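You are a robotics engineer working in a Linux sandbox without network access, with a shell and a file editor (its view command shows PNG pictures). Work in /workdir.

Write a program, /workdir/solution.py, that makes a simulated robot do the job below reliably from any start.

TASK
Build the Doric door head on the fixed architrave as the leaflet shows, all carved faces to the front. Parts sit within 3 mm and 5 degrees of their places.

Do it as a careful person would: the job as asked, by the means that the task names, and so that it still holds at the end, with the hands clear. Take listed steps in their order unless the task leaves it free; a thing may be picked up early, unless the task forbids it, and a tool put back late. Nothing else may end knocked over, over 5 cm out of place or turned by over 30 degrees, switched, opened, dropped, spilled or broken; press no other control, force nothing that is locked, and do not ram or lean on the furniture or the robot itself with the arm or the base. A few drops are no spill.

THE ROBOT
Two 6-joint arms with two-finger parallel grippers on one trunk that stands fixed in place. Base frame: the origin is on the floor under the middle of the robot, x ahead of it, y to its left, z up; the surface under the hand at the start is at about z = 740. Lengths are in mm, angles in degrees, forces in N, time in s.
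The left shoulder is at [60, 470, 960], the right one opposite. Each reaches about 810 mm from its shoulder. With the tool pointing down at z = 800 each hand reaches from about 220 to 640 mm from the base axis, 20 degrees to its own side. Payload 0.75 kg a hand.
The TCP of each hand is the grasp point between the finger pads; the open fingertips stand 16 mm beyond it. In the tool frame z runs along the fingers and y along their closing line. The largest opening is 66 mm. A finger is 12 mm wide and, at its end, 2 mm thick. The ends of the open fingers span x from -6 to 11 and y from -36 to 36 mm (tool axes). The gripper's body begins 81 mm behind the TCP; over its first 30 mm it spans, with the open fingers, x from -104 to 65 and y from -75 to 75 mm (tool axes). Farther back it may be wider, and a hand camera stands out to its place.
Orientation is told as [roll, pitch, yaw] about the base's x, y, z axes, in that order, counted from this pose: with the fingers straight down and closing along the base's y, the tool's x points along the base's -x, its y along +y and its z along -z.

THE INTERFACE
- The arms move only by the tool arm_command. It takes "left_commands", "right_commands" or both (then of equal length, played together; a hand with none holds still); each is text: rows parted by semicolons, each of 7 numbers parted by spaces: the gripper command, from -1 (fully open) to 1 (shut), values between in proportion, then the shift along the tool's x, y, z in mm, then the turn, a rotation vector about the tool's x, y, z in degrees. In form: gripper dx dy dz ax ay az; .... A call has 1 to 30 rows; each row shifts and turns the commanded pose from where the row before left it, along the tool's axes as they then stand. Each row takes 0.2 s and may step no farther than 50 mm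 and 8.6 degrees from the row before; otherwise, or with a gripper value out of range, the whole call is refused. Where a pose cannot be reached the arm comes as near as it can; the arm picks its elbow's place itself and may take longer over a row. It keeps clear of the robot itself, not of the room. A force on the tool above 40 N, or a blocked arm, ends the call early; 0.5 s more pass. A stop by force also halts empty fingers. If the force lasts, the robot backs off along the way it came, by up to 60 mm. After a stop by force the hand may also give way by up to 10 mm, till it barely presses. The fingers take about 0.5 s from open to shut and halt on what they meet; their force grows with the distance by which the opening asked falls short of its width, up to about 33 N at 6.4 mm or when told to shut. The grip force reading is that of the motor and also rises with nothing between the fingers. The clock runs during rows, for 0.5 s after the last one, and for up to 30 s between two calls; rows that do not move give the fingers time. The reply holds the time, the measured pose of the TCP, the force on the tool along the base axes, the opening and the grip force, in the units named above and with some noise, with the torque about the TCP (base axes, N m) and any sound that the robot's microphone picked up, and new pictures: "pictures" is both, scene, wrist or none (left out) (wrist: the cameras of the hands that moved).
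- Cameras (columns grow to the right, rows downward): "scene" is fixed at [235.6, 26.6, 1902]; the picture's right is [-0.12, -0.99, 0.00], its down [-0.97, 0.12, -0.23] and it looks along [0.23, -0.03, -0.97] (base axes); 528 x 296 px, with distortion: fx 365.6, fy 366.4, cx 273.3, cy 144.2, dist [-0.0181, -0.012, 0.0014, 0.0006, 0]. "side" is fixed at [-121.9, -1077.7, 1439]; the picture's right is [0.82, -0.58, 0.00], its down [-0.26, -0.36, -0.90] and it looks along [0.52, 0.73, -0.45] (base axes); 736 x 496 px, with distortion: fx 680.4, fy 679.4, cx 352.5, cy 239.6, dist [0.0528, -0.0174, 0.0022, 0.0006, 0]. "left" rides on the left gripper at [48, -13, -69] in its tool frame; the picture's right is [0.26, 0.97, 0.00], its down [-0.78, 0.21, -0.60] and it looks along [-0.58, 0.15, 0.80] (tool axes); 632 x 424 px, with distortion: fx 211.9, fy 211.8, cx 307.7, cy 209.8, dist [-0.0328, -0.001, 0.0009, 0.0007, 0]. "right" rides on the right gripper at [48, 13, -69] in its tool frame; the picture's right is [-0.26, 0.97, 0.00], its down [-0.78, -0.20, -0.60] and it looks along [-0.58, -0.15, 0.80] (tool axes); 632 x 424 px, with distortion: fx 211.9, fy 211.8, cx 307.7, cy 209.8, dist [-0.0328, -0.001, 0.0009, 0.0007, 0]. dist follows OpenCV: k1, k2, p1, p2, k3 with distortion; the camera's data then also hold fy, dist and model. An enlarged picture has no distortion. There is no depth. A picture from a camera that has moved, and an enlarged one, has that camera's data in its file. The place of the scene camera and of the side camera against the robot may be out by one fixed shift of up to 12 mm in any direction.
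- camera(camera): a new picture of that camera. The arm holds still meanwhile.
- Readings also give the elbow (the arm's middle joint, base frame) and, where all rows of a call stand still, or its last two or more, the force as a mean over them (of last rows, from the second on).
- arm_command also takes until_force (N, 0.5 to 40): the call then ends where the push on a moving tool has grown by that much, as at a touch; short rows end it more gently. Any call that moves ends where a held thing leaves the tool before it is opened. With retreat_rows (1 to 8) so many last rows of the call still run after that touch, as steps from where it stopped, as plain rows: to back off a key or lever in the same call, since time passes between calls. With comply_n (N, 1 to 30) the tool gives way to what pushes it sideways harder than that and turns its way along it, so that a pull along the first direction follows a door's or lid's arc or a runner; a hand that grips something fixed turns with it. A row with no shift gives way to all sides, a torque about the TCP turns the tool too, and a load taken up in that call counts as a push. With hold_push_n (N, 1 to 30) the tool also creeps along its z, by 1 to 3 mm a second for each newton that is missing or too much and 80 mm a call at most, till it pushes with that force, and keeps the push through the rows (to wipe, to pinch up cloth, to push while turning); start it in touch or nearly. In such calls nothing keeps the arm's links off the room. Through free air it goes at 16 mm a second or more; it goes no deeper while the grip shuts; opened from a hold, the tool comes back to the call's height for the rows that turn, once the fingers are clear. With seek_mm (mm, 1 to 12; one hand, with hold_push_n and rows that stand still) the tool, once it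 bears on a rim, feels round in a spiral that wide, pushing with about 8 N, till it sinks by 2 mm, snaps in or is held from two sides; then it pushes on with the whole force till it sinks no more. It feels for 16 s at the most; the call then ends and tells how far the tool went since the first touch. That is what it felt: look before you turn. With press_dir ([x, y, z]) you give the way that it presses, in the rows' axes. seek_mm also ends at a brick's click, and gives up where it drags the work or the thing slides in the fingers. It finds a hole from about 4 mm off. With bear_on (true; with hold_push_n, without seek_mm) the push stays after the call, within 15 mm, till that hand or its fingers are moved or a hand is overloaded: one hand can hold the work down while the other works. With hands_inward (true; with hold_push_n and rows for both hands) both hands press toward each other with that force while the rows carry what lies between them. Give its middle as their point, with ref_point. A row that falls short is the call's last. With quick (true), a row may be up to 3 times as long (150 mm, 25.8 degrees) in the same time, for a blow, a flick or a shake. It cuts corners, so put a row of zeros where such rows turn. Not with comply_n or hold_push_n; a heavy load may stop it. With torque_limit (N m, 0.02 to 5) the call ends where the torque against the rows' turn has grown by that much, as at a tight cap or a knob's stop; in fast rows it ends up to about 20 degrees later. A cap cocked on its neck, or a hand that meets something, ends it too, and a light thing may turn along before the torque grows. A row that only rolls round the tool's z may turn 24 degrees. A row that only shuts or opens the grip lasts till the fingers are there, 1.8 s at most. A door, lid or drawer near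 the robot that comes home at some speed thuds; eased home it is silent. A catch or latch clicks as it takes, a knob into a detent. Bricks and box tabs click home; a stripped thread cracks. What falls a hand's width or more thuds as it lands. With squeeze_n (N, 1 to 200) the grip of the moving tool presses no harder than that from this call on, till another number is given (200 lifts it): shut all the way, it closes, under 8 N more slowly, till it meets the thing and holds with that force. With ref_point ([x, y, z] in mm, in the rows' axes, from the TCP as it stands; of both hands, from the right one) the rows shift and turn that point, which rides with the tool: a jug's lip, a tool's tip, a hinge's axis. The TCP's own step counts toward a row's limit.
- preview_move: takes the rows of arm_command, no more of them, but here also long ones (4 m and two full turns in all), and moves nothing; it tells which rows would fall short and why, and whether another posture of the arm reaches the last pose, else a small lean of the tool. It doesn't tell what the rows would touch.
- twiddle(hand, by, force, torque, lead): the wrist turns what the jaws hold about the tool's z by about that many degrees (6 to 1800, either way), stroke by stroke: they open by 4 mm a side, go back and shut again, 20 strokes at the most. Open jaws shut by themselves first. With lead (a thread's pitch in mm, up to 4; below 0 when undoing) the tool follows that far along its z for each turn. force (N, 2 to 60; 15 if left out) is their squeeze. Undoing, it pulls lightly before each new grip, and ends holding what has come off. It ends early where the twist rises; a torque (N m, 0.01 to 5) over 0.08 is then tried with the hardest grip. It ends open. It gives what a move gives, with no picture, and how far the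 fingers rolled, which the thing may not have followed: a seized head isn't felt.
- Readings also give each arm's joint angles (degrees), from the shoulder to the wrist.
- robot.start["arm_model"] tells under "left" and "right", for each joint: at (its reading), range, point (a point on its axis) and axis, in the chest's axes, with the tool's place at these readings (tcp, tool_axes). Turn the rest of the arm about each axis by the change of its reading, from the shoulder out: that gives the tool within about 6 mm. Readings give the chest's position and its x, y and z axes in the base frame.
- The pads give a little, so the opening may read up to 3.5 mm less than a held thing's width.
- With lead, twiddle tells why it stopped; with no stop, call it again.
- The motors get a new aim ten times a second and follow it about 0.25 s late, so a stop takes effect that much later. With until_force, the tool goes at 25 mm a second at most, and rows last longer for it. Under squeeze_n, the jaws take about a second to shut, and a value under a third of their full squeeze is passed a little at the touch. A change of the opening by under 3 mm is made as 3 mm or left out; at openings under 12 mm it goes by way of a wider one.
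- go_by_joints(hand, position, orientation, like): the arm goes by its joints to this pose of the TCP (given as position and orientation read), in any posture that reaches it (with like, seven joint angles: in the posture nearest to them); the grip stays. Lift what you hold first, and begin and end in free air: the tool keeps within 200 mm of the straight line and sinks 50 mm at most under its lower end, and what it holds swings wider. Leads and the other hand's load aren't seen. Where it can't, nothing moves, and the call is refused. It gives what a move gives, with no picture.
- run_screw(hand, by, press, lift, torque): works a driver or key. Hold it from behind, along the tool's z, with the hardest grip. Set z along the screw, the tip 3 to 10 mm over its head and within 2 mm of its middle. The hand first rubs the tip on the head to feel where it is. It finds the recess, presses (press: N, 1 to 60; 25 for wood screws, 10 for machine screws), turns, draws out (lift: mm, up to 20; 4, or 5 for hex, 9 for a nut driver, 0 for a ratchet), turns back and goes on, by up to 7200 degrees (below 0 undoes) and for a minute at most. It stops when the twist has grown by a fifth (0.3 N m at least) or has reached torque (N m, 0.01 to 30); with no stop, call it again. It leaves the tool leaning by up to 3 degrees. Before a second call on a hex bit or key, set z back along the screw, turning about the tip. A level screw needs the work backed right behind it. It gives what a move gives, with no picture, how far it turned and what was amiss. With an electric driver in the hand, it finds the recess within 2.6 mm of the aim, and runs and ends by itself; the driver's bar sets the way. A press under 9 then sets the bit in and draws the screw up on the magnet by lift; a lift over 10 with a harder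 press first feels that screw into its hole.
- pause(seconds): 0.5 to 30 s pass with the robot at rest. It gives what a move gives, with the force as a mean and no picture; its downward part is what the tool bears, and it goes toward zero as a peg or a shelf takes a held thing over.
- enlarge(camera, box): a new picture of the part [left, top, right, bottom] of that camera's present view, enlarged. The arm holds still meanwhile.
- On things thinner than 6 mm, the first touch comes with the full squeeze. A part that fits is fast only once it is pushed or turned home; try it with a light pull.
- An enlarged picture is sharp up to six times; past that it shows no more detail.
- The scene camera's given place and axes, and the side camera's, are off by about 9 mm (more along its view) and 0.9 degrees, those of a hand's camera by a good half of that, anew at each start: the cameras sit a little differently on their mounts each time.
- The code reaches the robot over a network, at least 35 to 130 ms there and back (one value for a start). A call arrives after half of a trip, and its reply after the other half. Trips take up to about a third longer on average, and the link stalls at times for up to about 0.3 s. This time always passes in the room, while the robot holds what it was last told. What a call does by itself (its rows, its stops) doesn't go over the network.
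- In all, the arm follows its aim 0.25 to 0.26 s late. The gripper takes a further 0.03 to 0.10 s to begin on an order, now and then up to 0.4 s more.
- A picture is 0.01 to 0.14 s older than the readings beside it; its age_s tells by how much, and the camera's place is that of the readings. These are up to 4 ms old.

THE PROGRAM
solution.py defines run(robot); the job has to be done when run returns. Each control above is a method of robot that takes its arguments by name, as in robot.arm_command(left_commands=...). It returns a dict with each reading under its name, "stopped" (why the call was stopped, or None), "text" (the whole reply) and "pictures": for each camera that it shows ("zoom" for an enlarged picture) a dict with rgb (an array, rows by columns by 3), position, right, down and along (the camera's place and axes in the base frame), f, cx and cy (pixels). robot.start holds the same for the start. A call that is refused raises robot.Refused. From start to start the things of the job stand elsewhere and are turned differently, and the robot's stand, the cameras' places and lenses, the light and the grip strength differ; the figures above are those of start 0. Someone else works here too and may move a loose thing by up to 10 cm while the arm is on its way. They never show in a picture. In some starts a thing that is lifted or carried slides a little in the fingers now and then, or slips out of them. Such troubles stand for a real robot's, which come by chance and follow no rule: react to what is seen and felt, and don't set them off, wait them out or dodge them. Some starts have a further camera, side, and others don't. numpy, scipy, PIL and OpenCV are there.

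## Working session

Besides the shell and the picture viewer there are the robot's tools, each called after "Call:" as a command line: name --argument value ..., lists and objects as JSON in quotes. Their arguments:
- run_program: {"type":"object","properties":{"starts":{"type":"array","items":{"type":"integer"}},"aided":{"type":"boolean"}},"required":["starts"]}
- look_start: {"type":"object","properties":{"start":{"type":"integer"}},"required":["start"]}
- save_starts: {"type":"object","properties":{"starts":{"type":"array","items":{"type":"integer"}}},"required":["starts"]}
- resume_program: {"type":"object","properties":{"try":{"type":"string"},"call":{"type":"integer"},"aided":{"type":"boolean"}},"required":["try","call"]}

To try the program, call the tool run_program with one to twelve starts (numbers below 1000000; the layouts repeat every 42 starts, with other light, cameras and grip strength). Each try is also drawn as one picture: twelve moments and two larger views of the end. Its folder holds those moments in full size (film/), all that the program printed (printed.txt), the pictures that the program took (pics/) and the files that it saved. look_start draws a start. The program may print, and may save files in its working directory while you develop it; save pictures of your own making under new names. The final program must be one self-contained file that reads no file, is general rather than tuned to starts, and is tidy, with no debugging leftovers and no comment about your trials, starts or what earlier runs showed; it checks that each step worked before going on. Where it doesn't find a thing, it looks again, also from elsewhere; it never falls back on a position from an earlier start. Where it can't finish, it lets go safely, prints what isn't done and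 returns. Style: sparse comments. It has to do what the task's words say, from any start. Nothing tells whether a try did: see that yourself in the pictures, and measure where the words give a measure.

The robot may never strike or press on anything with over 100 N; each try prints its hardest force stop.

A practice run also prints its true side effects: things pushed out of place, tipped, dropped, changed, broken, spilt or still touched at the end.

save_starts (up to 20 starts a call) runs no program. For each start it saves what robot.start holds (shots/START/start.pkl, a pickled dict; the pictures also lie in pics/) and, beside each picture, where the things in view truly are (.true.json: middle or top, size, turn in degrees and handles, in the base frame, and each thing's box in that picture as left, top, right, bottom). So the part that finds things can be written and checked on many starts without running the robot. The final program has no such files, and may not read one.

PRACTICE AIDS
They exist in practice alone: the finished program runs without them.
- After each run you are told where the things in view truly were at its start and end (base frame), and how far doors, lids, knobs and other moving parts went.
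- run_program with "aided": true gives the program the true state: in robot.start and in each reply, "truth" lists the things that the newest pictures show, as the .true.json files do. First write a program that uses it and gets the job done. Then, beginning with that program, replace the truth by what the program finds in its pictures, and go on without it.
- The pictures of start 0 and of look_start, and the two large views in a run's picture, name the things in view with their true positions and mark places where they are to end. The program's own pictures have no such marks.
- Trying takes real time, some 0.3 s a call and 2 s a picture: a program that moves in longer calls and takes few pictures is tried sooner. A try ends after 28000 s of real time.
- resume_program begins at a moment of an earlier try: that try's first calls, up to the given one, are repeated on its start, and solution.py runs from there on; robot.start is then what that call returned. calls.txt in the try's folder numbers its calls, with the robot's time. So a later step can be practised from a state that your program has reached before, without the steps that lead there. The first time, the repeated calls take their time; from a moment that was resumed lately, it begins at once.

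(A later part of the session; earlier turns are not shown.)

View /workdir/v/a.png

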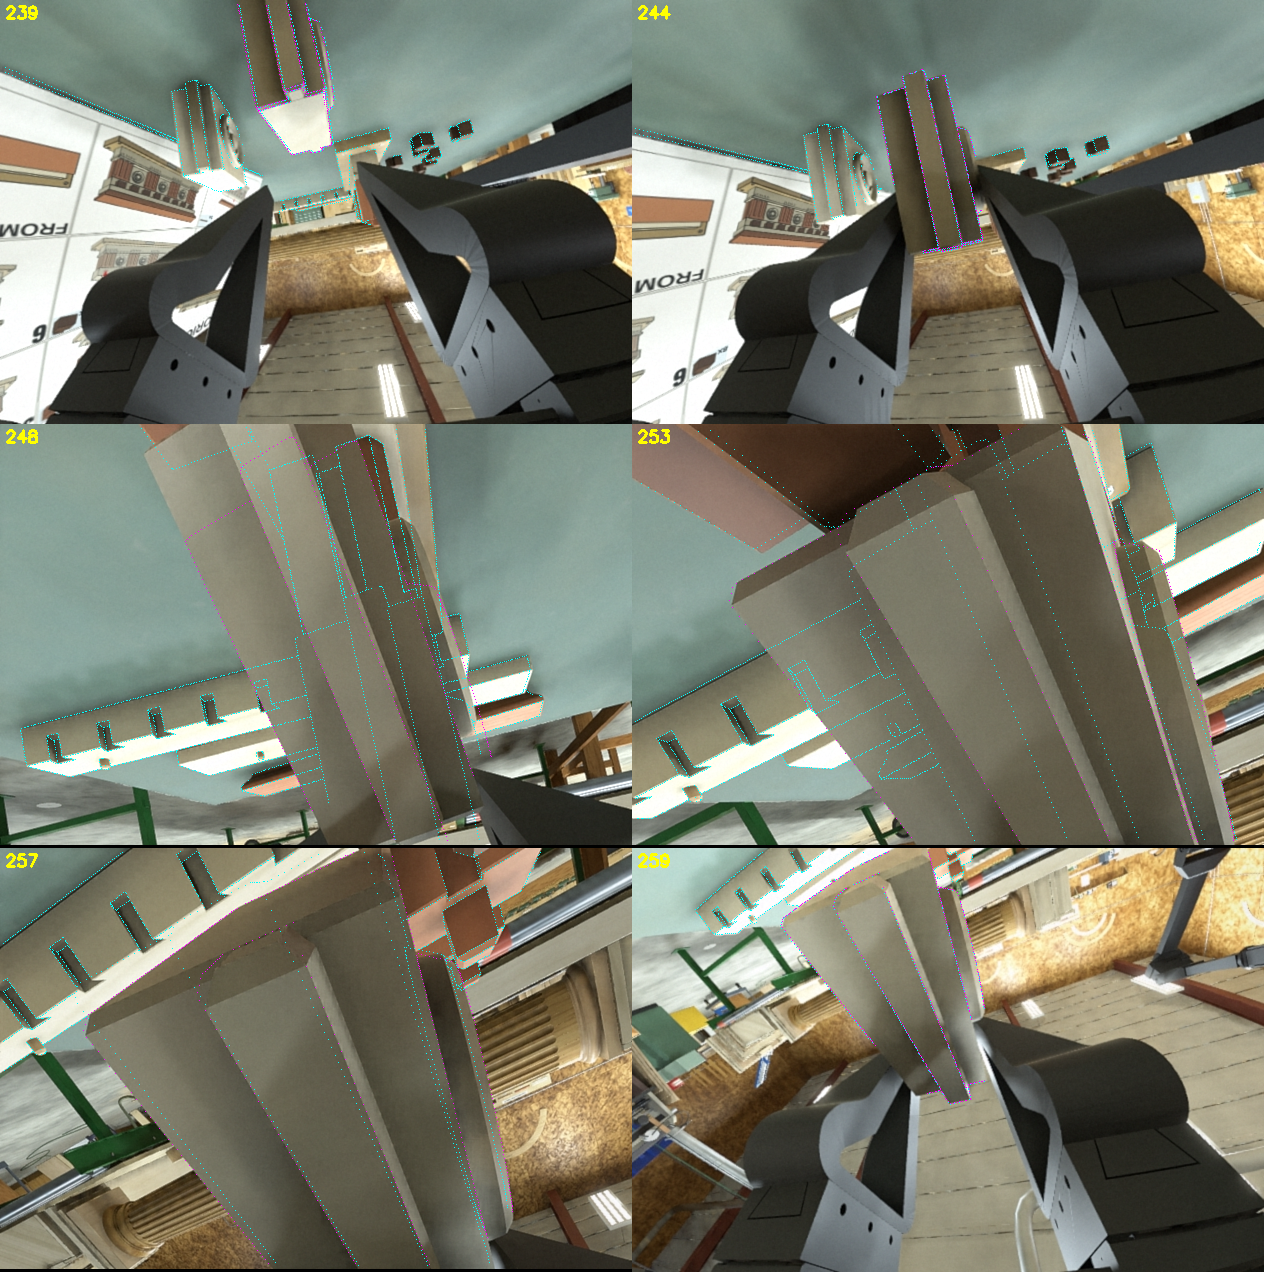

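```bash
cd /workdir && cat src/planning.py
```

```text
from overhead import *


# ---------------------------------------------------------------- room for the hand

def finger_points():
    points = []
    for z in (16, 12, 8, 3, -3, -10, -18, -27, -36, -45, -58):
        s = min((16 - z) / 60, 1)
        xs = np.linspace(-4 - 24 * s, 10 + 18 * s, 3 + int(4 * s))
        points += [(x, 0, z) for x in xs] + [(x, 2 + 24 * s, z) for x in xs[::2]]
    return np.array(points)


FINGER, LENS = finger_points(), vec(48, 0, -69)
PALM = np.vstack([lattice(np.linspace(-36, 30, 6), np.linspace(-78, 78, 12), [-69]), lattice([-36, 30], np.linspace(-78, 78, 9), [-102]),
                  lattice([35, 48, 62], [-27, -13, 0, 13, 27], [-68, -80, -93]),
                  lattice(np.linspace(-119, -59, 5), [-24, -8, 8, 24], [-87, -137]), lattice([-119], [-24, 0, 24], [-112]),
                  *(np.c_[circle(0, 0, 42, 10), np.full(10, z)] for z in (-125, -160, -200, -240))])


def hand_points(opening):
    one = FINGER + (0, opening / 2, 0)
    return np.vstack([one, one * (1, -1, 1), PALM])


class Obstacles:
    """Upright boxes over the footprints of things; all that lies under a top counts as solid."""

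    def __init__(self, bodies, fixtures=()):
        rows = []
        for corners in [apply(b.T, piece) for b in bodies for piece in b.shape.pieces] + list(fixtures):
            (x, y), (a, b), turn = cv2.minAreaRect(corners[:, :2].astype('f4'))
            rows.append((x, y, a / 2, b / 2, np.cos(turn * RAD), np.sin(turn * RAD), corners[:, 2].max()))
        self.boxes = np.array(rows, 'f4').reshape(-1, 7)

    def plus(self, bodies):
        more = Obstacles(bodies)
        more.boxes = np.vstack([self.boxes, more.boxes])
        return more

    def landings(self, shape, turns, start, ray):
        """For each turn, the pose in which a part that comes along a ray first bears on something."""
        P = (shape.P[::len(shape.P) // 50] - shape.middle) @ turns.transpose(0, 2, 1)
        way = np.zeros(len(turns))
        for _ in range(16):
            X = P + (start + way[:, None] * ray)[:, None]
            way += np.maximum(np.minimum(self.clearance(X) + 2, (TABLE_Z - X[..., 2].min(1)) / ray[2]), 0)
        return [pose(R, start + t * ray - R @ shape.middle) for R, t in zip(turns, way)]

    def clearance(self, P, most=30.0):
        """The least distance of each set of points (..., n, 3) from the boxes."""
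        flat = P.reshape(-1, 3).astype('f4')
        best = np.full(len(flat), most, 'f4')
        lo, hi = flat.min(0) - most, flat.max(0) + most
        for x, y, a, b, c, s, top in self.boxes:
            wx, wy = abs(c) * a + abs(s) * b, abs(s) * a + abs(c) * b
            if top > lo[2] and x + wx > lo[0] and x - wx < hi[0] and y + wy > lo[1] and y - wy < hi[1]:
                i = np.flatnonzero(flat[:, 2] < top + most)
                dx, dy, dz = flat[i, 0] - x, flat[i, 1] - y, flat[i, 2] - top
                d = np.array([np.abs(c * dx + s * dy) - a, np.abs(c * dy - s * dx) - b, dz])
                best[i] = np.minimum(best[i], np.sqrt((np.maximum(d, 0) ** 2).sum(0)) + np.minimum(d.max(0), 0))
        return best.reshape(P.shape[:-1]).min(-1)


# ---------------------------------------------------------------- grasps

def pinches(axis, width, centres, risk, angles, play=6.0, skews=(0,), tips=(0,), backs=(0,)):
    """Grasps that close along an axis of a part, with the pads at the centres, turned about that axis by the angles.

    With `skews` and `tips` the fingers come askew by so many degrees, and turn or tip the standing part as they shut;
    `backs` make the grip shallower by so many mm.
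    """
    e, start = np.eye(3)[axis], -UP if axis < 2 else vec(0, 1, 0)
    rows = []
    for centre, angle, flip, skew, tip, back in product(centres, angles, (1, -1), skews, tips, backs):
        z = rot(angle * e) @ start
        T = pose(np.array([np.cross(flip * e, z), flip * e, z]).T, centre - back * z) @ at(*-PAD)
        taking = nudge(T, vec(0, 0, 0, tip, 0, skew), vec(*centre))
        rows.append((T, taking, width, min(width + 2 * play, Arm.OPEN), risk + abs(skew) / 20 + abs(tip) / 12 + back / 3))
    return rows


class Grasps:
    """Tool poses in a part's frame when holding and when taking it, with width, opening to come with, and risk."""

    def __init__(self, *groups):
        self.T, self.taking, self.width, self.opening, self.risk = (np.array(c, float) for c in zip(*sum(groups, [])))
        self.points = np.array([np.vstack([hand_points(opening), hand_points(width)[:2 * len(FINGER)]])
                                for opening, width in zip(self.opening, self.width)], 'f4')

    def distrust(self, g):
        P = apply(self.taking, PALM[::25])
        self.risk += 1.5 * np.exp(-(norm(P - P[g]).mean(1) / 30) ** 2)

    def blindness(self, shape):
        """The risk that comes of the camera's standing too steeply over the part to see its foot."""
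        eye = apply(self.T, LENS[None])[:, 0]
        beside = np.maximum(eye - shape.hi, shape.lo - eye)[:, :2].max(1)
        return np.maximum(28 - np.arctan2(beside, eye[:, 2]) / RAD, 0) / 3

    def costs(self, arm, body, obstacles, lift=0.0, least=1.1, taking=False):
        """How awkward each grasp is for a part that is also to be held `lift` mm higher."""
        tools = body.T @ (self.taking if taking else self.T)
        q = np.array([arm.joints(raised(tools, h)) for h in (0, lift)])
        usable = arm.chain.allows(q).all(0) & (tools[:, 2, 2] < -0.2)
        if taking and (body.T[2, 2] < 0.9 or body.perched):
            usable &= (self.taking == self.T).all((1, 2))
        i = np.flatnonzero(usable)
        P = apply(tools[i].astype('f4'), self.points[i])
        above = P[..., 2].min(1, initial=np.inf) > TABLE_Z + least + 0.7
        i, P, cost = i[above], P[above], np.full(len(tools), np.inf)
        if len(i):
            q, (blades, palm, shut) = q[:, i], np.split(P, [2 * len(FINGER), -2 * len(FINGER)], 1)
            around = obstacles.plus([body])
            room = np.min([around.clearance(blades, 10), 0.6 * around.clearance(palm, 16), obstacles.clearance(shut, 10) + 1], 0)
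            strain = (np.maximum(55 - q[..., 2].min(0), 0) / 12) ** 2 + np.maximum(25 - q[..., 4].min(0), 0) / 6
            strain += np.maximum(np.abs(q[0, :, 5]) - 110, 0) / 60 + np.maximum(np.abs(q[0, :, 3]) - 90, 0) / 30
            cost[i] = np.where(room > least, self.risk[i] + strain + 1.5 * (1 + tools[i, 2, 2]) + 5 / np.maximum(room, 1), np.inf)
        return cost


def held_as(arm):
    return Grasps([(inv(arm.hold), inv(arm.hold), arm.gap, arm.release, 0)])


def shoves(body, heading):
    """Poses of the shut fingers behind a part that is to be pushed along the y axis turned by the heading."""
    frame = inv(body.T) @ pose(rz(heading), body.middle)
    _, rear, foot = apply(inv(frame), body.shape.corners).min(0)
    rows = pinches(1, 0, [(0, rear - gap, foot + 14) for gap in (9, 20)], 0, TILTS[::3], 0, tips=(-20, 0, 20, 40))
    return Grasps([(frame @ T, frame @ T, 0, 0, 0) for _, T, *_ in rows])


def presses(x, y, z):
    """Poses of the shut fingers with their lowest edge 4 mm over a spot on a part."""
    rows = []
    for heading, tilt, roll in product((-30, 0, 30), range(0, 61, 10), range(0, 360, 90)):
        R = rz(heading) @ rx(tilt) @ rz(roll) @ DOWN
        P = hand_points(0) @ R.T
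        T = pose(R, vec(x, y, z + 4) - P[P[:, 2] < P[:, 2].min() + 0.5].mean(0))
        rows.append((T, T, 0, 0, abs(heading) / 60))
    return Grasps(rows)


ROUND, TILTS = np.arange(0, 360, 10), np.arange(-60, 61, 5)
GRASPS = dict(
    triglyph=Grasps(pinches(0, 52, [(0, -7, 53), (0, 7, 53)], 0.3, ROUND), pinches(0, 52, [(0, 0, 33)], 0.6, ROUND),
                    pinches(1, 40, [(0, 0, 53), (0, 0, 33)], 0.3, ROUND), pinches(1, 40, [(-15, 0, 53), (15, 0, 53)], 0.6, TILTS)),
    panel=Grasps(pinches(1, 33, [(0, 0.6, 50)], 0.9, np.arange(-75, 76, 5)),
                 pinches(1, 33, [(x, 0.6, 42) for x in (-8, 0, 8)], 0.4, np.arange(-75, 76, 5)),
                 pinches(1, 33, [(0, 0.6, 32.5)], 0.6, ROUND),
                 pinches(1, 28.1, [(x, 3.05, 57.5) for x in (-23, 23)], 1.2, np.arange(-75, 76, 5), 8),
                 pinches(1, 33, [(0, 0.6, 42)], 1.0, (-60, -50, -40, -30, 30, 40, 50, 60), 16, (-45, -35, -25, -15, 15, 25, 35, 45)),
                 pinches(1, 33, [(0, 0.6, 45)], 1.0, range(-45, 46, 15), 16, (-20, 0, 20), (-30, -22, -14, 14, 22, 30)),
                 pinches(0, 61.1, [(0, 15, 32.5), (0, 17.5, 32.5), (0, -14, 32.5), (0, -15.8, 32.5)], 5.0, ROUND)),
    dentil=Grasps(pinches(0, 28, [(0, -13, 15)], 0, range(-60, 26, 5), 5), pinches(0, 28, [(0, -14.5, 15.5)], 0, range(30, 66, 5), 5),
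                  pinches(0, 28, [(0, -9, 11.5)], 0.7, ROUND, 5, backs=(0, 4)),
                  pinches(1, 27.7, [(0, -4.05, 15), (0, -4.05, 11.5)], 0.7, ROUND, 5, backs=(0, 4)),
                  pinches(2, 23, [(0, -7, 11.5), (0, -3, 11.5)], 0.7, ROUND, 5, backs=(0, 4)),
                  pinches(0, 28, [(0, -9, 14)], 2.5, TILTS[::2], 10, (-30, -15, 15, 30)),
                  pinches(1, 27.7, [(0, -4.05, 14)], 3.0, TILTS[::2], 10, (-30, -15, 15, 30))))
PRESSES = dict(triglyph=presses(0, 0, 78), panel=presses(0, 3, 65), dentil=presses(0, 1, 23))


def board_grasps(kind, width, z):
    """For one hand near the middle, and for two at the ends, where the cameras had best look past the ends."""
    half = SHAPES[kind].hi[0]
    GRASPS[kind] = Grasps(*(pinches(1, width, [(x, 0, z)], (x / 20) ** 2, TILTS) for x in range(-45, 46, 15)))
    ends = Grasps(pinches(1, width, [(s * (half - d), 0, z) for s in (-1, 1) for d in (20, 35, 50)], 0, TILTS))
    ends.risk += np.maximum(half + 50 - np.abs(apply(ends.T, LENS[None])[:, 0, 0]), 0) / 15
    return ends


BOARDS = dict(band=board_grasps('band', 42, 26), corona=board_grasps('corona', 58, 13.5), crown=board_grasps('crown', 57.8, 20))


# ---------------------------------------------------------------- paths

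def ease(t):
    t = np.clip(t, 0, 1)
    return t * t * (3 - 2 * t)


def lifted(arm, T, by, reach=585):
    """The tool so much higher, and drawn in as far as the wrist's reach then demands."""
    wrist = T[:3, 3] - T[:3, 2] * Chain.HAND - apply(arm.base(), arm.chain.shoulder)
    out = np.sqrt(max(max(norm(wrist), reach) ** 2 - (wrist[2] + by) ** 2, 1))
    return at(*wrist[:2] * min(out / norm(wrist[:2]) - 1, 0), by) @ T


def stride(arm, elbow):
    """The longest step in mm; a stretched arm that carries a board turns speed into readings of force."""
    return np.clip(0.4 * (elbow - 40), 3, 22) if arm.held and arm.held.kind in BOARDS else 44


STEPS = np.linspace(0, 1, 41)
ACROSS, ARCH = ease((STEPS - 0.12) / 0.76), ease(STEPS / 0.3) * ease((1 - STEPS) / 0.3)
HEIGHTS = (0, 15, 30, 50, 75, 100, 130, 165, 200)
BOWS = sorted(product(HEIGHTS, (0, 50, 110)), key=lambda b: b[0] + 1.5 * b[1])


def timed(arms, tools, P, obstacles, margin=1.0):
    """Joint paths through the tool poses, slow at both ends; None unless they are in reach and keep the points P clear."""
    q = np.array([arm.joints(T) for arm, T in zip(arms, tools)])
    jumps = np.abs(np.diff(q, axis=1)).max((0, 2))
    if jumps.max() > 25 or not arms[0].chain.allows(q[:, 4:-4], 8).all():
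        return None
    room = np.minimum(obstacles.clearance(P), P[..., 2].min(1) - TABLE_Z)
    gone = [norm(P - P[i]).mean(1) for i in (0, -1)]
    need = np.minimum(20, np.minimum(room[0] + 0.15 * gone[0], room[-1] + 0.15 * gone[1]) - 2)
    if (room < np.minimum(need, margin * need)).any():
        return None
    elbow = q[:, 1:, 2].min(0)
    top_step, top_turn = stride(arms[0], elbow), np.clip(0.12 * (elbow - 25), 2.5, 10)
    pace = np.maximum(norm(np.diff(P, axis=0)).max(1) / np.minimum(10 + 0.3 * np.minimum(*gone)[1:], top_step),
                      np.maximum(jumps / 10, np.abs(np.diff(q[..., :3], axis=1)).max((0, 2)) / top_turn))
    clock = np.r_[0, np.cumsum(pace + 1e-6)]
    ticks = np.linspace(0, clock[-1], int(clock[-1]) + 2)[1:]
    return {arm: list(np.array([np.interp(ticks, clock, joint) for joint in path.T]).T) for arm, path in zip(arms, q)}


def route(arm, start, end, obstacles, points, margin=1.0, bows=BOWS):
    """A joint path that bows up and back as little as it needs to keep the points (tool frame) clear; None if there is none."""
    by_joints = [arm.tool(start + k * (end - start)) for k in ACROSS]
    upright = [pose(blend(by_joints[0], by_joints[-1], k)[:3, :3], T[:3, 3]) for k, T in zip(ACROSS, by_joints)]
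    heavy = arm.held and arm.held.kind in BOARDS
    ways = [upright] if heavy else [upright, by_joints] if arm.held else [by_joints]
    for (height, back), plain in product(bows, ways):
        tools = np.array([lifted(arm, at(-back * h) @ T, height * h, 550 if heavy else 585) for T, h in zip(plain, ARCH)])
        paths = timed([arm], [tools], apply(tools, points), obstacles, margin)
        if paths:
            return paths[arm]
    return None


def shared_route(arms, goal, obstacles):
    """The same for a board that both hands hold."""
    body = arms[0].held
    points = np.vstack([body.shape.P[::12]] + [apply(inv(arm.hold), hand_points(arm.gap)) for arm in arms])
    starts = [arm.tool() @ arm.hold for arm in arms]
    lead = np.abs(goal[2, 3] - starts[0][2, 3]) * (ease(STEPS / 0.5) - ACROSS)[::1 if goal[2, 3] > starts[0][2, 3] else -1]
    for margin, height in product((1, 0.5), HEIGHTS):
        poses = [np.array([raised(blend(T, goal, k), h) for k, h in zip(ACROSS, lead + height * ARCH)]) for T in starts]
        paths = timed(arms, [T @ inv(arm.hold) for arm, T in zip(arms, poses)], apply(poses[0], points), obstacles, margin)
        if paths:
            return paths
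    return None
```

```bash
cd /workdir && cat src/shapes.py && cat src/world.py
```

```text
from geometry import *


# ---------------------------------------------------------------- part models (x across, front towards -y, z up)

TABLE, CREAM, TAN, BRICK, WALNUT, PAPER, ROBOT, UNKNOWN = range(8)
REDNESS = vec(0.0, 0.18, 0.28, 0.5, 0.41, 0.15, 0.0, 0.0)


def inset(poly, by):
    d = unit(np.roll(poly, -1, 0) - poly)
    n = np.c_[-d[:, 1], d[:, 0]]
    n *= np.sign((n * (poly.mean(0) - poly)).sum())
    m = np.roll(n, 1, 0)
    return poly + by * (n + m) / (1 + (n * m).sum(1))[:, None]


def prism(poly, z0, z1, top=0.0, foot=0.0):
    poly = np.array(poly, float)
    rings = [(poly, z0 + foot), (poly, z1 - top)] + [(inset(poly, c), z) for c, z in ((foot, z0), (top, z1)) if c]
    return np.vstack([np.c_[ring, np.full(len(ring), z)] for ring, z in rings])


def box(x0, x1, y0, y1, z0, z1, top=0.0, foot=0.0):
    return prism([(x0, y0), (x1, y0), (x1, y1), (x0, y1)], z0, z1, top, foot)


def block(x0, x1, y0, y1, z0, z1, bevel=0.8):
    middle, half = vec(x0 + x1, y0 + y1, z0 + z1) / 2, vec(x1 - x0, y1 - y0, z1 - z0) / 2
    return np.array([middle + signs * (half - bevel + bevel * e) for signs in product((-1, 1), repeat=3) for e in np.eye(3)])


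def circle(x, y, r, n=12):
    a = np.arange(n) * 2 * np.pi / n
    return np.c_[x + r * np.cos(a), y + r * np.sin(a)]


def hull2(points):
    return cv2.convexHull(np.round(points).astype('i4'))


class Shape:
    """A union of convex pieces, with points along its creases."""

    def __init__(self, *groups, edges=True):
        self.pieces = [np.array(v, float) for _, pieces in groups for v in pieces]
        self.stuff = [stuff for stuff, pieces in groups for _ in pieces]
        hulls = [ConvexHull(v) for v in self.pieces]
        self.planes = [h.equations[np.unique(h.equations.round(4), axis=0, return_index=True)[1]].astype('f4')
                       for h in hulls]
        self.corners = np.vstack(self.pieces)
        self.lo, self.hi = self.corners.min(0), self.corners.max(0)
        self.middle = (self.lo + self.hi) / 2
        if edges:
            self.trace(hulls)

    def depth(self, P):
        return np.min([(P @ p[:, :3].T + p[:, 3]).max(-1) for p in self.planes], 0)

    def trace(self, hulls):
        rows = []
        for h in hulls:
            for f, k in product(range(len(h.simplices)), range(3)):
                n1, n2 = h.equations[f, :3], h.equations[h.neighbors[f, k], :3]
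                if h.neighbors[f, k] > f and n1 @ n2 < 0.9999:
                    a, b = h.points[np.delete(h.simplices[f], k)]
                    length = norm(b - a)
                    s = np.arange(int(length / (0.6 if length < 100 else 1.5)) + 1)
                    rows.append(np.c_[a + np.outer((s + 0.5) / len(s), b - a),
                                      np.tile([*unit(b - a), *n1, *n2, length / len(s)], (len(s), 1)),
                                      (s * 0.618034 + 0.37 * len(rows)) % 1])
        e = np.vstack(rows)
        u, v = e[:, 6:9], np.cross(e[:, 3:6], e[:, 6:9])
        solid = sum((self.depth(e[:, :3] + 0.1 * (np.cos(w) * u + np.sin(w) * v)) < 0).astype(int)
                    for w in (np.arange(24) + 0.5) * np.pi / 12)
        # gentle creases and those of a chamfer that faces down show only on the outline
        smooth = ((u * e[:, 9:12]).sum(1) > 0.82) | (np.abs(e[:, [8, 11]] + 0.7) < 0.05).any(1)
        keep = np.where(smooth, solid <= 12, (np.abs(solid - 12) > 2) & (solid < 23))
        self.P, self.tangent, self.face1, self.face2 = np.split(e[keep, :12], 4, 1)
        self.share, self.lot, self.smooth = e[keep, 12], e[keep, 13], smooth[keep]

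    def cast(self, origin, rays, reach, stuff):
        """Shortens `reach` along each ray to its first hit, noting what was hit."""
        with np.errstate(divide='ignore', invalid='ignore'):
            a, b = (self.lo - origin) / rays, (self.hi - origin) / rays
            near, far = np.minimum(a, b).max(1), np.maximum(a, b).min(1)
            some = np.flatnonzero((near <= far) & (far > 0) & (near < reach))
            if not len(some):
                return
            d, best, what = rays[some].astype('f4').T, reach[some], stuff[some]
            for p, m in zip(self.planes, self.stuff):
                slope = p[:, :3] @ d
                t = -(p[:, :3] @ origin + p[:, 3] + 0.02).astype('f4')[:, None] / slope
                near = np.where(slope < 0, t, -1e9).max(0)
                hit = (near < np.where(slope >= 0, t, 1e9).min(0)) & (near > 0) & (near < best)
                best[hit], what[hit] = near[hit], m
            reach[some], stuff[some] = best, what


FRIEZE_Z, FRIEZE_H, BAND_H, SLOT_Z, CORONA_H = 58.0, 66.0, 36.0, 13.0, 17.7
BAND_Y, CORONA_Y, CROWN_Y = -1.3, -12.45, -14.55
TENONS = (-171.0, -57.0, 57.0, 171.0)
SLOTS = tuple(50.0 * (i - 3.5) for i in range(8))


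def tenon(x, z):
    return box(x - 12, x + 12, -6, 6, z, z + 12, 1.5)


def pins(x, y, z):
    return [prism(circle(s * x, y, 4), z, z + 9, 1.5) for s in (-1, 1)]


def architrave():
    regulae = [box(x - 26, x + 26, -23, -20, 48.8, 51.3) for x in TENONS]
    return Shape((TAN, [box(-225, 225, -40.3, 40, 0, 17.5, 0.6)] + [tenon(x, FRIEZE_Z) for x in TENONS]),
                 (CREAM, [box(-199, 199, -20, 20, 17.5, 51.3), box(-204, 204, -25.3, 20, 51.3, FRIEZE_Z, 0.6)] + regulae))


def triglyph():
    h = FRIEZE_H
    bars = [prism([(a, -15.9), (a + 4.1, -20), (b - 4.1, -20), (b, -15.9)], 0, 56)
            for a, b in ((-26, -8.7), (-8.7, 8.7), (8.7, 26))]
    return Shape((BRICK, [box(-26, 26, 4.25, 20, 0, h), box(-19.65, 19.65, -4.25, 4.25, 0, h),
                          box(-26, 26, -15.9, -4.25, 0, h), box(-26, 26, -20, -15.9, 56, h), tenon(0, h)] + bars))


def panel():
    rosette = np.vstack([np.insert(circle(0, 32.5, r, 20), 1, y, 1) for r, y in ((22.4, -11), (19.8, -15.9))])
    tongues = [box(a, b, -3.95, 3.95, 0, 65, 0.8, 0.8) for a, b in ((-36.9, -29), (29, 36.9))]
    return Shape((CREAM, [box(-30.55, 30.55, -11, 17.1, 0, 65, 0.8, 0.8), rosette] + tongues))


def band():
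    pieces = [box(-204.8, 204.8, -11, 21, 0, BAND_H), box(-204.8, 204.8, -21, -11, 0, SLOT_Z)]
    for a, b in zip((None,) + SLOTS, SLOTS + (None,)):
        left = [(-204.8, -11), (-204.8, -21)] if a is None else [(a + 9.05, -11), (a + 5.9, -21)]
        right = [(204.8, -21), (204.8, -11)] if b is None else [(b - 5.9, -21), (b - 9.05, -11)]
        pieces.append(prism(left + right, SLOT_Z, BAND_H))
    return Shape((CREAM, pieces), (TAN, pins(150, 3, BAND_H)))


def dentil():
    tail = prism([(-5.15, -1.5), (5.15, -1.5), (8.55, 9.8), (-8.55, 9.8)], 0, 23, 1.2, 1.2)
    return Shape((WALNUT, [box(-14.1, 14.1, -17.9, 0, 0, 23, 0.8, 0.8), tail]))


def corona():
    return Shape((CREAM, [block(-212.8, 212.8, -29, 29, 0, CORONA_H)]), (TAN, pins(120, -4, CORONA_H)))


def crown():
    rings = [np.array([(x, y, z) for x in (e - 226.5, 226.5 - e) for y in (e - 28.9, 28.9)])
             for z, e in ((0, 14), (4.5, 13.5), (8.5, 10.7), (12, 7), (15.5, 3.3), (19, 0.7), (22, 0), (26, 0))]
    return Shape((BRICK, [np.vstack(rings[:2]), np.vstack(rings[1:3]), np.vstack(rings[2:])]))


def leaflet():
    strips = [[(x, 19.1 * k + t - 95, 31.75 * k) for x in (-210, 210) for k in (i, i + 1) for t in (0, 4)] for i in range(8)]
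    return Shape((PAPER, strips + [box(-210, 210, -95, 95, 0, 3)]))


SHAPES = {make.__name__: make() for make in (architrave, triglyph, panel, band, dentil, corona, crown, leaflet)}

RESTS = [np.eye(3), rx(90), rx(-90), rx(180), ry(90), ry(-90)]


class Body:
    def __init__(self, kind, T=None, shape=None):
        self.kind, self.T, self.shape = kind, T, shape or SHAPES[kind]
        self.seat, self.facing, self.doubtful = None, 0.0, False

    @property
    def middle(self):
        return apply(self.T, self.shape.middle)

    @property
    def perched(self):
        return apply(self.T, self.shape.corners)[:, 2].min() > TABLE_Z + 10

    @property
    def lie(self):
        return max(RESTS, key=lambda R: R[2] @ self.T[2, :3])

    def moved(self, T):
        return Body(self.kind, T, self.shape)


def cast(bodies, origin, rays):
    reach, stuff = np.full(len(rays), 5000.0), np.full(len(rays), UNKNOWN)
    down = rays[:, 2] < -0.05
    t = (TABLE_Z - origin[2]) / rays[down, 2]
    x, y, _ = (origin + rays[down] * t[:, None]).T
    reach[down] = t + 40
    stuff[down] = np.where((x > 200) & (x < 950) & (np.abs(y) < 570), TABLE, UNKNOWN)
    for b in bodies:
        R = b.T[:3, :3]
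        b.shape.cast((origin - b.T[:3, 3]) @ R, rays @ R, reach, stuff)
    return reach, stuff


def finger(s):
    blade = [(x, s * y, z) for x in (-5, 11) for y, z in ((-1, 18), (4, 18))]
    waist = [(x, s * y, -31) for x in (-26, 22) for y in (2, 20)]
    root = [(x, s * y, z) for x in (-30, 31) for y in (4, 29) for z in (-40, -56)]
    slide = box(-20, 22, min(4 * s, 29 * s), max(4 * s, 29 * s), -75, -50)
    return Shape((ROBOT, [blade + waist, waist + root, slide]), edges=False)


FINGERS = {s: finger(s) for s in (-1, 1)}


def fingers(tool, opening):
    return [Body('finger', tool @ at(y=s * opening / 2), shape) for s, shape in FINGERS.items()]
Body.__getstate__ = lambda b: {k: v for k, v in b.__dict__.items() if k != 'shape'}  #D
from planning import *
from scipy.spatial.transform import Rotation


# ---------------------------------------------------------------- what stands where

COUNTS = dict(triglyph=4, panel=3, band=1, dentil=8, corona=1, crown=1)
ENTRY = dict(triglyph=12.0, panel=FRIEZE_H, band=12.0, dentil=BAND_H - SLOT_Z, corona=9.0, crown=9.0)
STOPS = dict(panel=(0, 10, 20, 28, 36, 44), dentil=(0, 6))
AIM_Y = dict(triglyph=-0.4, panel=-0.4)
DROOP = pose(rx(3.7), (0, 0.5, 0))
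HALF_TURN = pose(rz(180))
TURNS = np.array([rz(yaw) @ R for R in RESTS for yaw in range(0, 360, 12)] + list(Rotation.random(2000, 0).as_matrix()))
COVERS = dict(triglyph='band', panel='band', band='corona', dentil='corona', corona='crown')
SMALL, TWO_FACED = ('triglyph', 'panel', 'dentil'), ('triglyph', 'corona', 'crown')


class World(Arms):
    """The poses of all things, kept up to date from the scene camera and the hands' cameras."""

    def __init__(self, robot):
        super().__init__(robot)
        self.fix, self.frame, self.bodies, self.sight, self.lost = np.eye(4), None, [], None, {}
        self.reseated, self.audited, self.searches = Counter(), set(), 0
        self.eye = vec(*robot.start['pictures']['scene']['position'])

    def parts(self, kind):
        return [b for b in self.bodies if b.kind == kind]

    def loose(self, *kinds):
        return [b for b in self.bodies if b.kind in kinds and b.seat is None]

    def seated(self, kind, index=0):
        return next((b for b in self.parts(kind) if b.seat == index), None)

    def remove(self, body):
        self.bodies.remove(body)
        self.lost[body.kind] = body.T

    def add(self, body):
        """Panels and dentils look the same upside down; they are taken to have turned as little as may be."""
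        if body.kind in ('panel', 'dentil'):
            flipped = body.T @ pose(ry(180), (0, 0, body.shape.hi[2]))
            body.T = min(body.T, flipped, key=lambda T: apart(T, self.lost.get(body.kind, self.frame.T))[1])
        self.bodies.append(body)

    def free_seats(self, kind):
        return [i for i in range(COUNTS[kind]) if not self.seated(kind, i)]

    def seat_pose(self, kind, index=0, ideal=False):
        def under(other, k=0):
            body = None if ideal else self.seated(other, k)
            return body.T if body else self.seat_pose(other, k, True)

        if kind == 'triglyph':
            return self.frame.T @ at(TENONS[index], 0, FRIEZE_Z)
        if kind == 'panel':
            a, b = (apply(inv(self.frame.T) @ under('triglyph', index + k), vec(x, 0, 0)) for k, x in ((0, 22), (1, -22)))
            return self.frame.T @ pose(rz((b - a)[1] / (b - a)[0] / RAD), np.r_[(a + b)[:2] / 2, FRIEZE_Z])
        if kind == 'band':
            return self.frame.T @ at(0, BAND_Y, FRIEZE_Z + FRIEZE_H)
        if kind == 'dentil':
            return under('band') @ at(SLOTS[index], -21.4, SLOT_Z)
        return under('band') @ at(0, CORONA_Y, BAND_H) if kind == 'corona' else under('corona') @ at(0, CROWN_Y, CORONA_H)

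    def entered(self, body):
        """The free seat that a part has gone some way into, or None."""
        for index in self.free_seats(body.kind):
            off = apply(body.T, body.shape.corners) - apply(self.seat_pose(body.kind, index), body.shape.corners)
            if norm(off[:, :2]).max() < 6 and -6 < off[:, 2].mean() < 0.8 * ENTRY[body.kind]:
                return index
        return None

    def rest(self, kind, index, ideal=False):
        """The pose of a seated part and its covariance; a dentil hangs forward in its slot."""
        T = self.seat_pose(kind, index, ideal)
        if kind == 'dentil':
            return T @ DROOP, spread((0.3, 0.3, 0.15), (0.3, 0.8, 0.4))
        return T, spread((0.3, 0.3, 0.15), (0.05, 0.2, 0.08) if kind in BOARDS else 0.3)

    def obstacles(self, arms, without=None):
        fixtures = [apply(self.both[0].base(), box(-200, 188, -700, 700, 0, 836))]
        for arm in self.both:
            (x, y, _), side = arm.chain.shoulder, arm.side
            fixtures.append(apply(arm.base(), box(x - 100, x + 100, y - 100, y + 100, 0, 1020)))
            if arm not in arms:
                fixtures.append(apply(arm.base(), box(x - 100, x + 85, 120 * side, y, 0, 1350)))
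        return Obstacles([b for b in self.bodies if b is not without and all(b is not arm.held for arm in arms)], fixtures)

    def first_survey(self):
        pic = overhead(self.robot, self.fix)
        C = pic.given
        for again in (False, True):
            view = TopView(pic, C)
            found = [b for kind in TINTS for b in view.find(kind, COUNTS.get(kind, 1))]
            parts = [b for b in found if b.kind != 'leaflet']
            if len(parts) < 5 or not any(b.kind == 'architrave' for b in parts):
                raise Setback('the architrave and its parts are not to be seen')
            priors = {b: (b.T, spread((80, 80, 0.2), (0.2, 0.2, 80))) for b in parts}
            fit = Fit([pic], C, (pic.given, spread((6, 6, 16), 0.7)), parts, priors, (), (6, 5, 4, 3, 2, 1.5, 1, 0.8)[4 * again:], 150)
            C = fit.C
            note('scene', offset(C, pic.given, C[:3, 3]), fit.score)  #D
        self.fix, self.bodies = C @ inv(pic.given) @ self.fix, found
        self.frame = self.parts('architrave')[0]
        for b in parts:
            b.T = laid(b.shape, rz(rotvec(fit.T[b][:3, :3])[2]), np.r_[apply(fit.T[b], b.shape.middle)[:2], TABLE_Z])
        for b in parts:
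            self.tell_front(b, pic, C)
        keep('survey', pic, C, found)  #D

    def survey(self):
        """Finds the parts anew that are no longer where they were."""
        pic = overhead(self.robot, self.fix)
        view = TopView(pic, pic.given)
        for b in [b for b in self.bodies if b.seat is not None and not self.seated(COVERS.get(b.kind))]:
            fit = Fit([pic], pic.given, None, [b], {b: (b.T, spread(1, 0.3))}, self.surroundings(b), (2, 1.2, 0.8), 200)
            note('  stays', b.kind, b.seat, fit.score, fit.count[b])  #D
            b.doubtful = fit.count[b] > 25 and fit.score < 0.33
            if b.doubtful and fit.score < 0.15:
                self.remove(b)
        for b in self.bodies:
            if b.perched or b.kind not in COUNTS:
                view.claim(b)
        for b in [b for kind in TINTS if kind in COUNTS for b in self.parts(kind) if not b.perched]:
            score, now = view.refine(b, view.tint(b.kind))
            mm, deg = apart(b.T, now.T)
            note('  still', b.kind, score, mm, deg)  #D
            if score > (0.4 if b.kind in ('band', 'corona') else 0.25) and mm < 6 and deg < 10:
                b.T = now.T if mm > 1.5 or deg > 2 else b.T
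                view.claim(b)
            else:
                self.remove(b)
        for kind in TINTS:
            for b in view.find(kind, COUNTS.get(kind, 1) - len(self.parts(kind)), kind in COUNTS):
                self.add(b)
                b.doubtful = kind in COUNTS
                self.tell_front(b, pic, pic.given)
        keep('survey', pic, pic.given, self.bodies)  #D

    def tell_front(self, body, pic, C):
        """The crown's front shows by its outline, the corona's by its pins and a triglyph's by its grooves."""
        def suits(T):
            if body.kind == 'crown':
                view = TopView(pic, C)
                return view.slide(body.moved(T), view.tint('crown'), 4)[0]
            P = lattice((-122, -120, -118, 118, 120, 122), (-6, -4, -2), [CORONA_H + 5])
            red, _, blue = sample(pic.tone, pic.project(apply(inv(C) @ T, P))[None])[0].T
            return np.log(red / blue).mean()

        if body.kind == 'triglyph':
            if body.T[:2, 1] @ body.T[:2, 3] < 0:
                body.T = body.T @ HALF_TURN
            body.facing = 4.0
            self.refit(body, [pic], C, [b for b in self.bodies if b is not body], spread((3, 3, 0.1), (0.1, 0.1, 3)))
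        elif body.kind in TWO_FACED:
            lead = suits(body.T) - suits(body.T @ HALF_TURN)
            body.T, body.facing = body.T if lead > 0 else body.T @ HALF_TURN, 400 * abs(lead)
            note('   facing', body.kind, 400 * lead)  #D

    def all_in_place(self):
        """Whether the scene camera shows no bare table where a loose part should lie."""
        pic = Picture(self.robot.camera(camera='scene')['pictures']['scene'])
        C = self.fix @ pic.given
        redness = pic.redness(table_hue(pic, C))
        for b in self.loose(*COUNTS):
            reach = max(b.shape.hi[0] - 40, 0)
            uv = pic.project(apply(inv(C) @ b.T, b.shape.middle + np.outer((-1.15, 0, 1.15), (reach, 0, 0))))
            if (sample(redness, uv[None])[0][pic.inside(uv)] < 0.06).any():
                note('MOVED', b.kind, b.middle, 100 * sample(redness, uv[None])[0])  #D
                return False
        return True

    def refit(self, body, pics, C, others, cov, guesses=(), sigmas=(3, 2, 1.3, 0.8)):
        """Fits one body anew, also turned round if its faces can be mistaken."""
        def fitted(T):
            guess = body.moved(T)
            return Fit(pics, C, None, [guess], {guess: (T, cov)}, others, sigmas)

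        fit = max(map(fitted, [body.T, *guesses]), key=lambda f: f.support)
        if body.kind in TWO_FACED and body.facing < 30 and fit.score > 0.15:
            other = fitted(fit.bodies[0].T @ HALF_TURN)
            body.facing += fit.support - other.support
            note('   facing', body.kind, fit.support, other.support, body.facing)  #D
            if body.facing < 0:
                fit, body.facing = other, -body.facing
        note('  refit', body.kind, fit.score, int(sum(fit.count.values())), offset(fit.bodies[0].T, body.T, body.middle))  #D
        if fit.score > 0.2:
            body.T = fit.bodies[0].T
        return fit

    def look(self, arm, focus=None, skip=None):
        """Corrects the arm's calibration by the things that its camera sees; `focus` points get an enlarged picture."""
        pics = [Picture(self.robot.camera(camera=arm.name)['pictures'][arm.name])]
        wide = pics[0]
        arm.q = arm.chain.joints(wide.given @ inv(arm.lens))
        C, doubt, _ = arm.expect(arm.q)
        if focus is not None:
            uv = np.clip(wide.project(apply(inv(C), focus)), 0, wide.size)
            size = np.round(wide.size * max(((np.ptp(uv, axis=0) + 30) / wide.size).max(), 0.3))
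            corner = np.clip(np.round((uv.min(0) + uv.max(0) - size) / 2), 0, wide.size - size)
            if size[0] < 0.8 * wide.size[0]:
                pics.append(Picture(self.robot.enlarge(camera=arm.name, box=np.r_[corner, corner + size].astype(int).tolist())['pictures']['zoom']))
        if arm.held:
            arm.held.T = arm.tool() @ arm.hold
        marks = [b for b in self.bodies if b.kind != 'leaflet' and b is not skip and all(b is not a.held for a in self.both)]
        others = [b for b in self.bodies if b not in marks] + [f for a in self.both for f in fingers(a.tool(), a.gap)]
        priors = {b: (b.T, spread((0.9, 0.9, 0.1), (0.2, 0.2, 1.0))) if b.seat is None else self.rest(b.kind, b.seat, True)
                  for b in marks if b is not self.frame}
        d = np.sqrt(np.diag(doubt))
        blur = wide.f[0] * np.hypot(d[:3].max() / 250, d[3:].max() * RAD)
        starts = [C]
        if blur > 2.5:
            starts += rough_poses(wide, C, marks, others, 2.2 * blur + 6, d[3:].max() * vec(-1.6, -0.8, 0, 0.8, 1.6), d[:3].max() * vec(-1.2, 0, 1.2))
        sigmas = (5, 4, 3, 2.2, 1.5, 1) if blur > 2.5 else (2.5, 1.6, 1.0, 0.8)
        fit = max((Fit([wide], start, (C, doubt), marks, priors, others, sigmas, 150) for start in starts), key=lambda f: f.support)
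        if len(pics) > 1 or blur > 2.5:
            fit = Fit(pics, fit.C, (C, doubt), marks, priors, others, (2, 1.4, 1.0, 0.8), 300)
        good = fit.score > 0.25 and fit.support > 5
        note('  look', arm.name[0], 'blur', blur, 'score', fit.score, int(sum(fit.count.values())), offset(fit.C, C, C[:3, 3]),  #D
             [b.kind[0] + '%.0f' % (100 * fit.scores[b]) for b in marks if fit.count[b] > 30 and fit.scores[b] < 0.25])  #D
        if good:
            arm.learn(arm.q, fit.C, fit.cov[:6, :6])
            for b in marks:
                if b.seat is not None and fit.count[b] > 100:
                    b.T = fit.T[b]
        self.sight = pics, arm.tool() @ arm.mount()
        keep('look', pics, self.sight[1], self.bodies, arm)  #D
        return good

    def surroundings(self, body):
        return [b for b in self.bodies if b is not body] + [f for a in self.both for f in fingers(a.tool(), a.gap)]

    def likeliest(self, body, guesses, cov, count=10):
        """Those of many rough poses that suit the last look best, each drawn to the edges there."""
        (pic, *_), C = self.sight
        others = [b for b in self.surroundings(body) if b.kind == 'finger' or b.shape.depth(apply(inv(b.T), body.middle)) < 60]

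        def support(T):
            outline = Outline(pic, C, [body.moved(T)], others, 6.0, 100)
            if len(outline.who) < 10:
                return 0
            outline.search(12)
            outline.match(5)
            return (outline.fit - 0.25).sum()

        rough = [body.moved(T) for T in sorted(guesses, key=support)[-2 * count:]]
        fits = [Fit([pic], C, None, [b], {b: (b.T, cov)}, others, (6, 4, 3, 2), 100) for b in rough]
        return [fit.bodies[0].T for fit in sorted(fits, key=lambda f: f.support)[-3:]]

    def inspect(self, body, cov, guesses=()):
        """Fits a body to the pictures of the last look."""
        others, (pics, C) = self.surroundings(body), self.sight
        fit = self.refit(body, pics[:1], C, others, cov, guesses)
        if len(pics) > 1 and fit.score > 0.2:
            fit = self.refit(body, pics, C, others, cov, (), (2, 1.4, 1.0, 0.8))
        keep('inspect', pics, C, [body], others)  #D
        return fit

    def locate(self, kind):
        """A small part of this kind that the last look shows where none is known, however it lies; or None."""
        (pic, *_), C = self.sight
        body, eye = Body(kind), C[:3, 3]
        view, obstacles = CloseView(pic, C, self.surroundings(body)), Obstacles(self.bodies)
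        tint = view.tint(kind)
        for _, blob in list(view.blobs(tint, 0.15 * np.prod(np.sort(body.shape.hi - body.shape.lo)[:2])))[:3]:
            ray = C[:3, :3] @ pic.rays(blob)[0]
            if ray[2] < -0.25:
                seats = [self.rest(kind, i)[0] for i in self.free_seats(kind)]
                poses = [T for T in seats if norm(np.cross(body.moved(T).middle - eye, ray)) < 25]
                poses += obstacles.landings(body.shape, TURNS, eye + 90 * ray, ray)
                tried = sorted((view.slide(body.moved(T), tint, body.shape.hi[2] * 0.7) for T in poses), key=lambda t: -t[0])
                body.T = tried[0][1].T
                guesses = self.likeliest(body, [b.T for _, b in tried[:250]], spread(5, 10), 20)
                score = self.inspect(body, spread(3, 5), guesses).score
                note('  locate', kind, blob, tried[0][0], score, body.middle, body.T[2, :3] * 10)  #D
                if score > 0.33 and view.slide(body, tint, 3)[0] > 0.27:
                    return body
        return None

    def miss(self, body, index, spot=(0, 0, 0)):
        """How far, against what is allowed, the last look shows a spot of a part from its seat; infinite if it isn't seen."""
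        (seat, cov), last = self.rest(body.kind, index), body.T
        guesses = [raised(seat, h) for h in np.arange(3, ENTRY[body.kind] + 3, 4)] + [last, raised(last, -4)]
        body.T = seat
        snug = self.inspect(body, 2 * cov)
        snug_pose, body.T = body.T, seat
        free = self.inspect(body, spread(2, 2), guesses)
        note('  MISS', body.kind, index, snug.score, snug.support, offset(snug_pose, seat, apply(seat, vec(*spot))), free.score, free.support, offset(body.T, seat, apply(seat, vec(*spot))))  #D
        if snug.score > 0.27 and (snug.support > 0.8 * free.support or body.T[2, 3] < seat[2, 3] + 0.5):
            body.T = snug_pose
        elif free.score < 0.25:
            body.T = last
            return np.inf
        e = offset(body.T, seat, apply(seat, vec(*spot)))
        return max(norm(e[:3]) / 2.3, norm(e[3:]) / 4)
```

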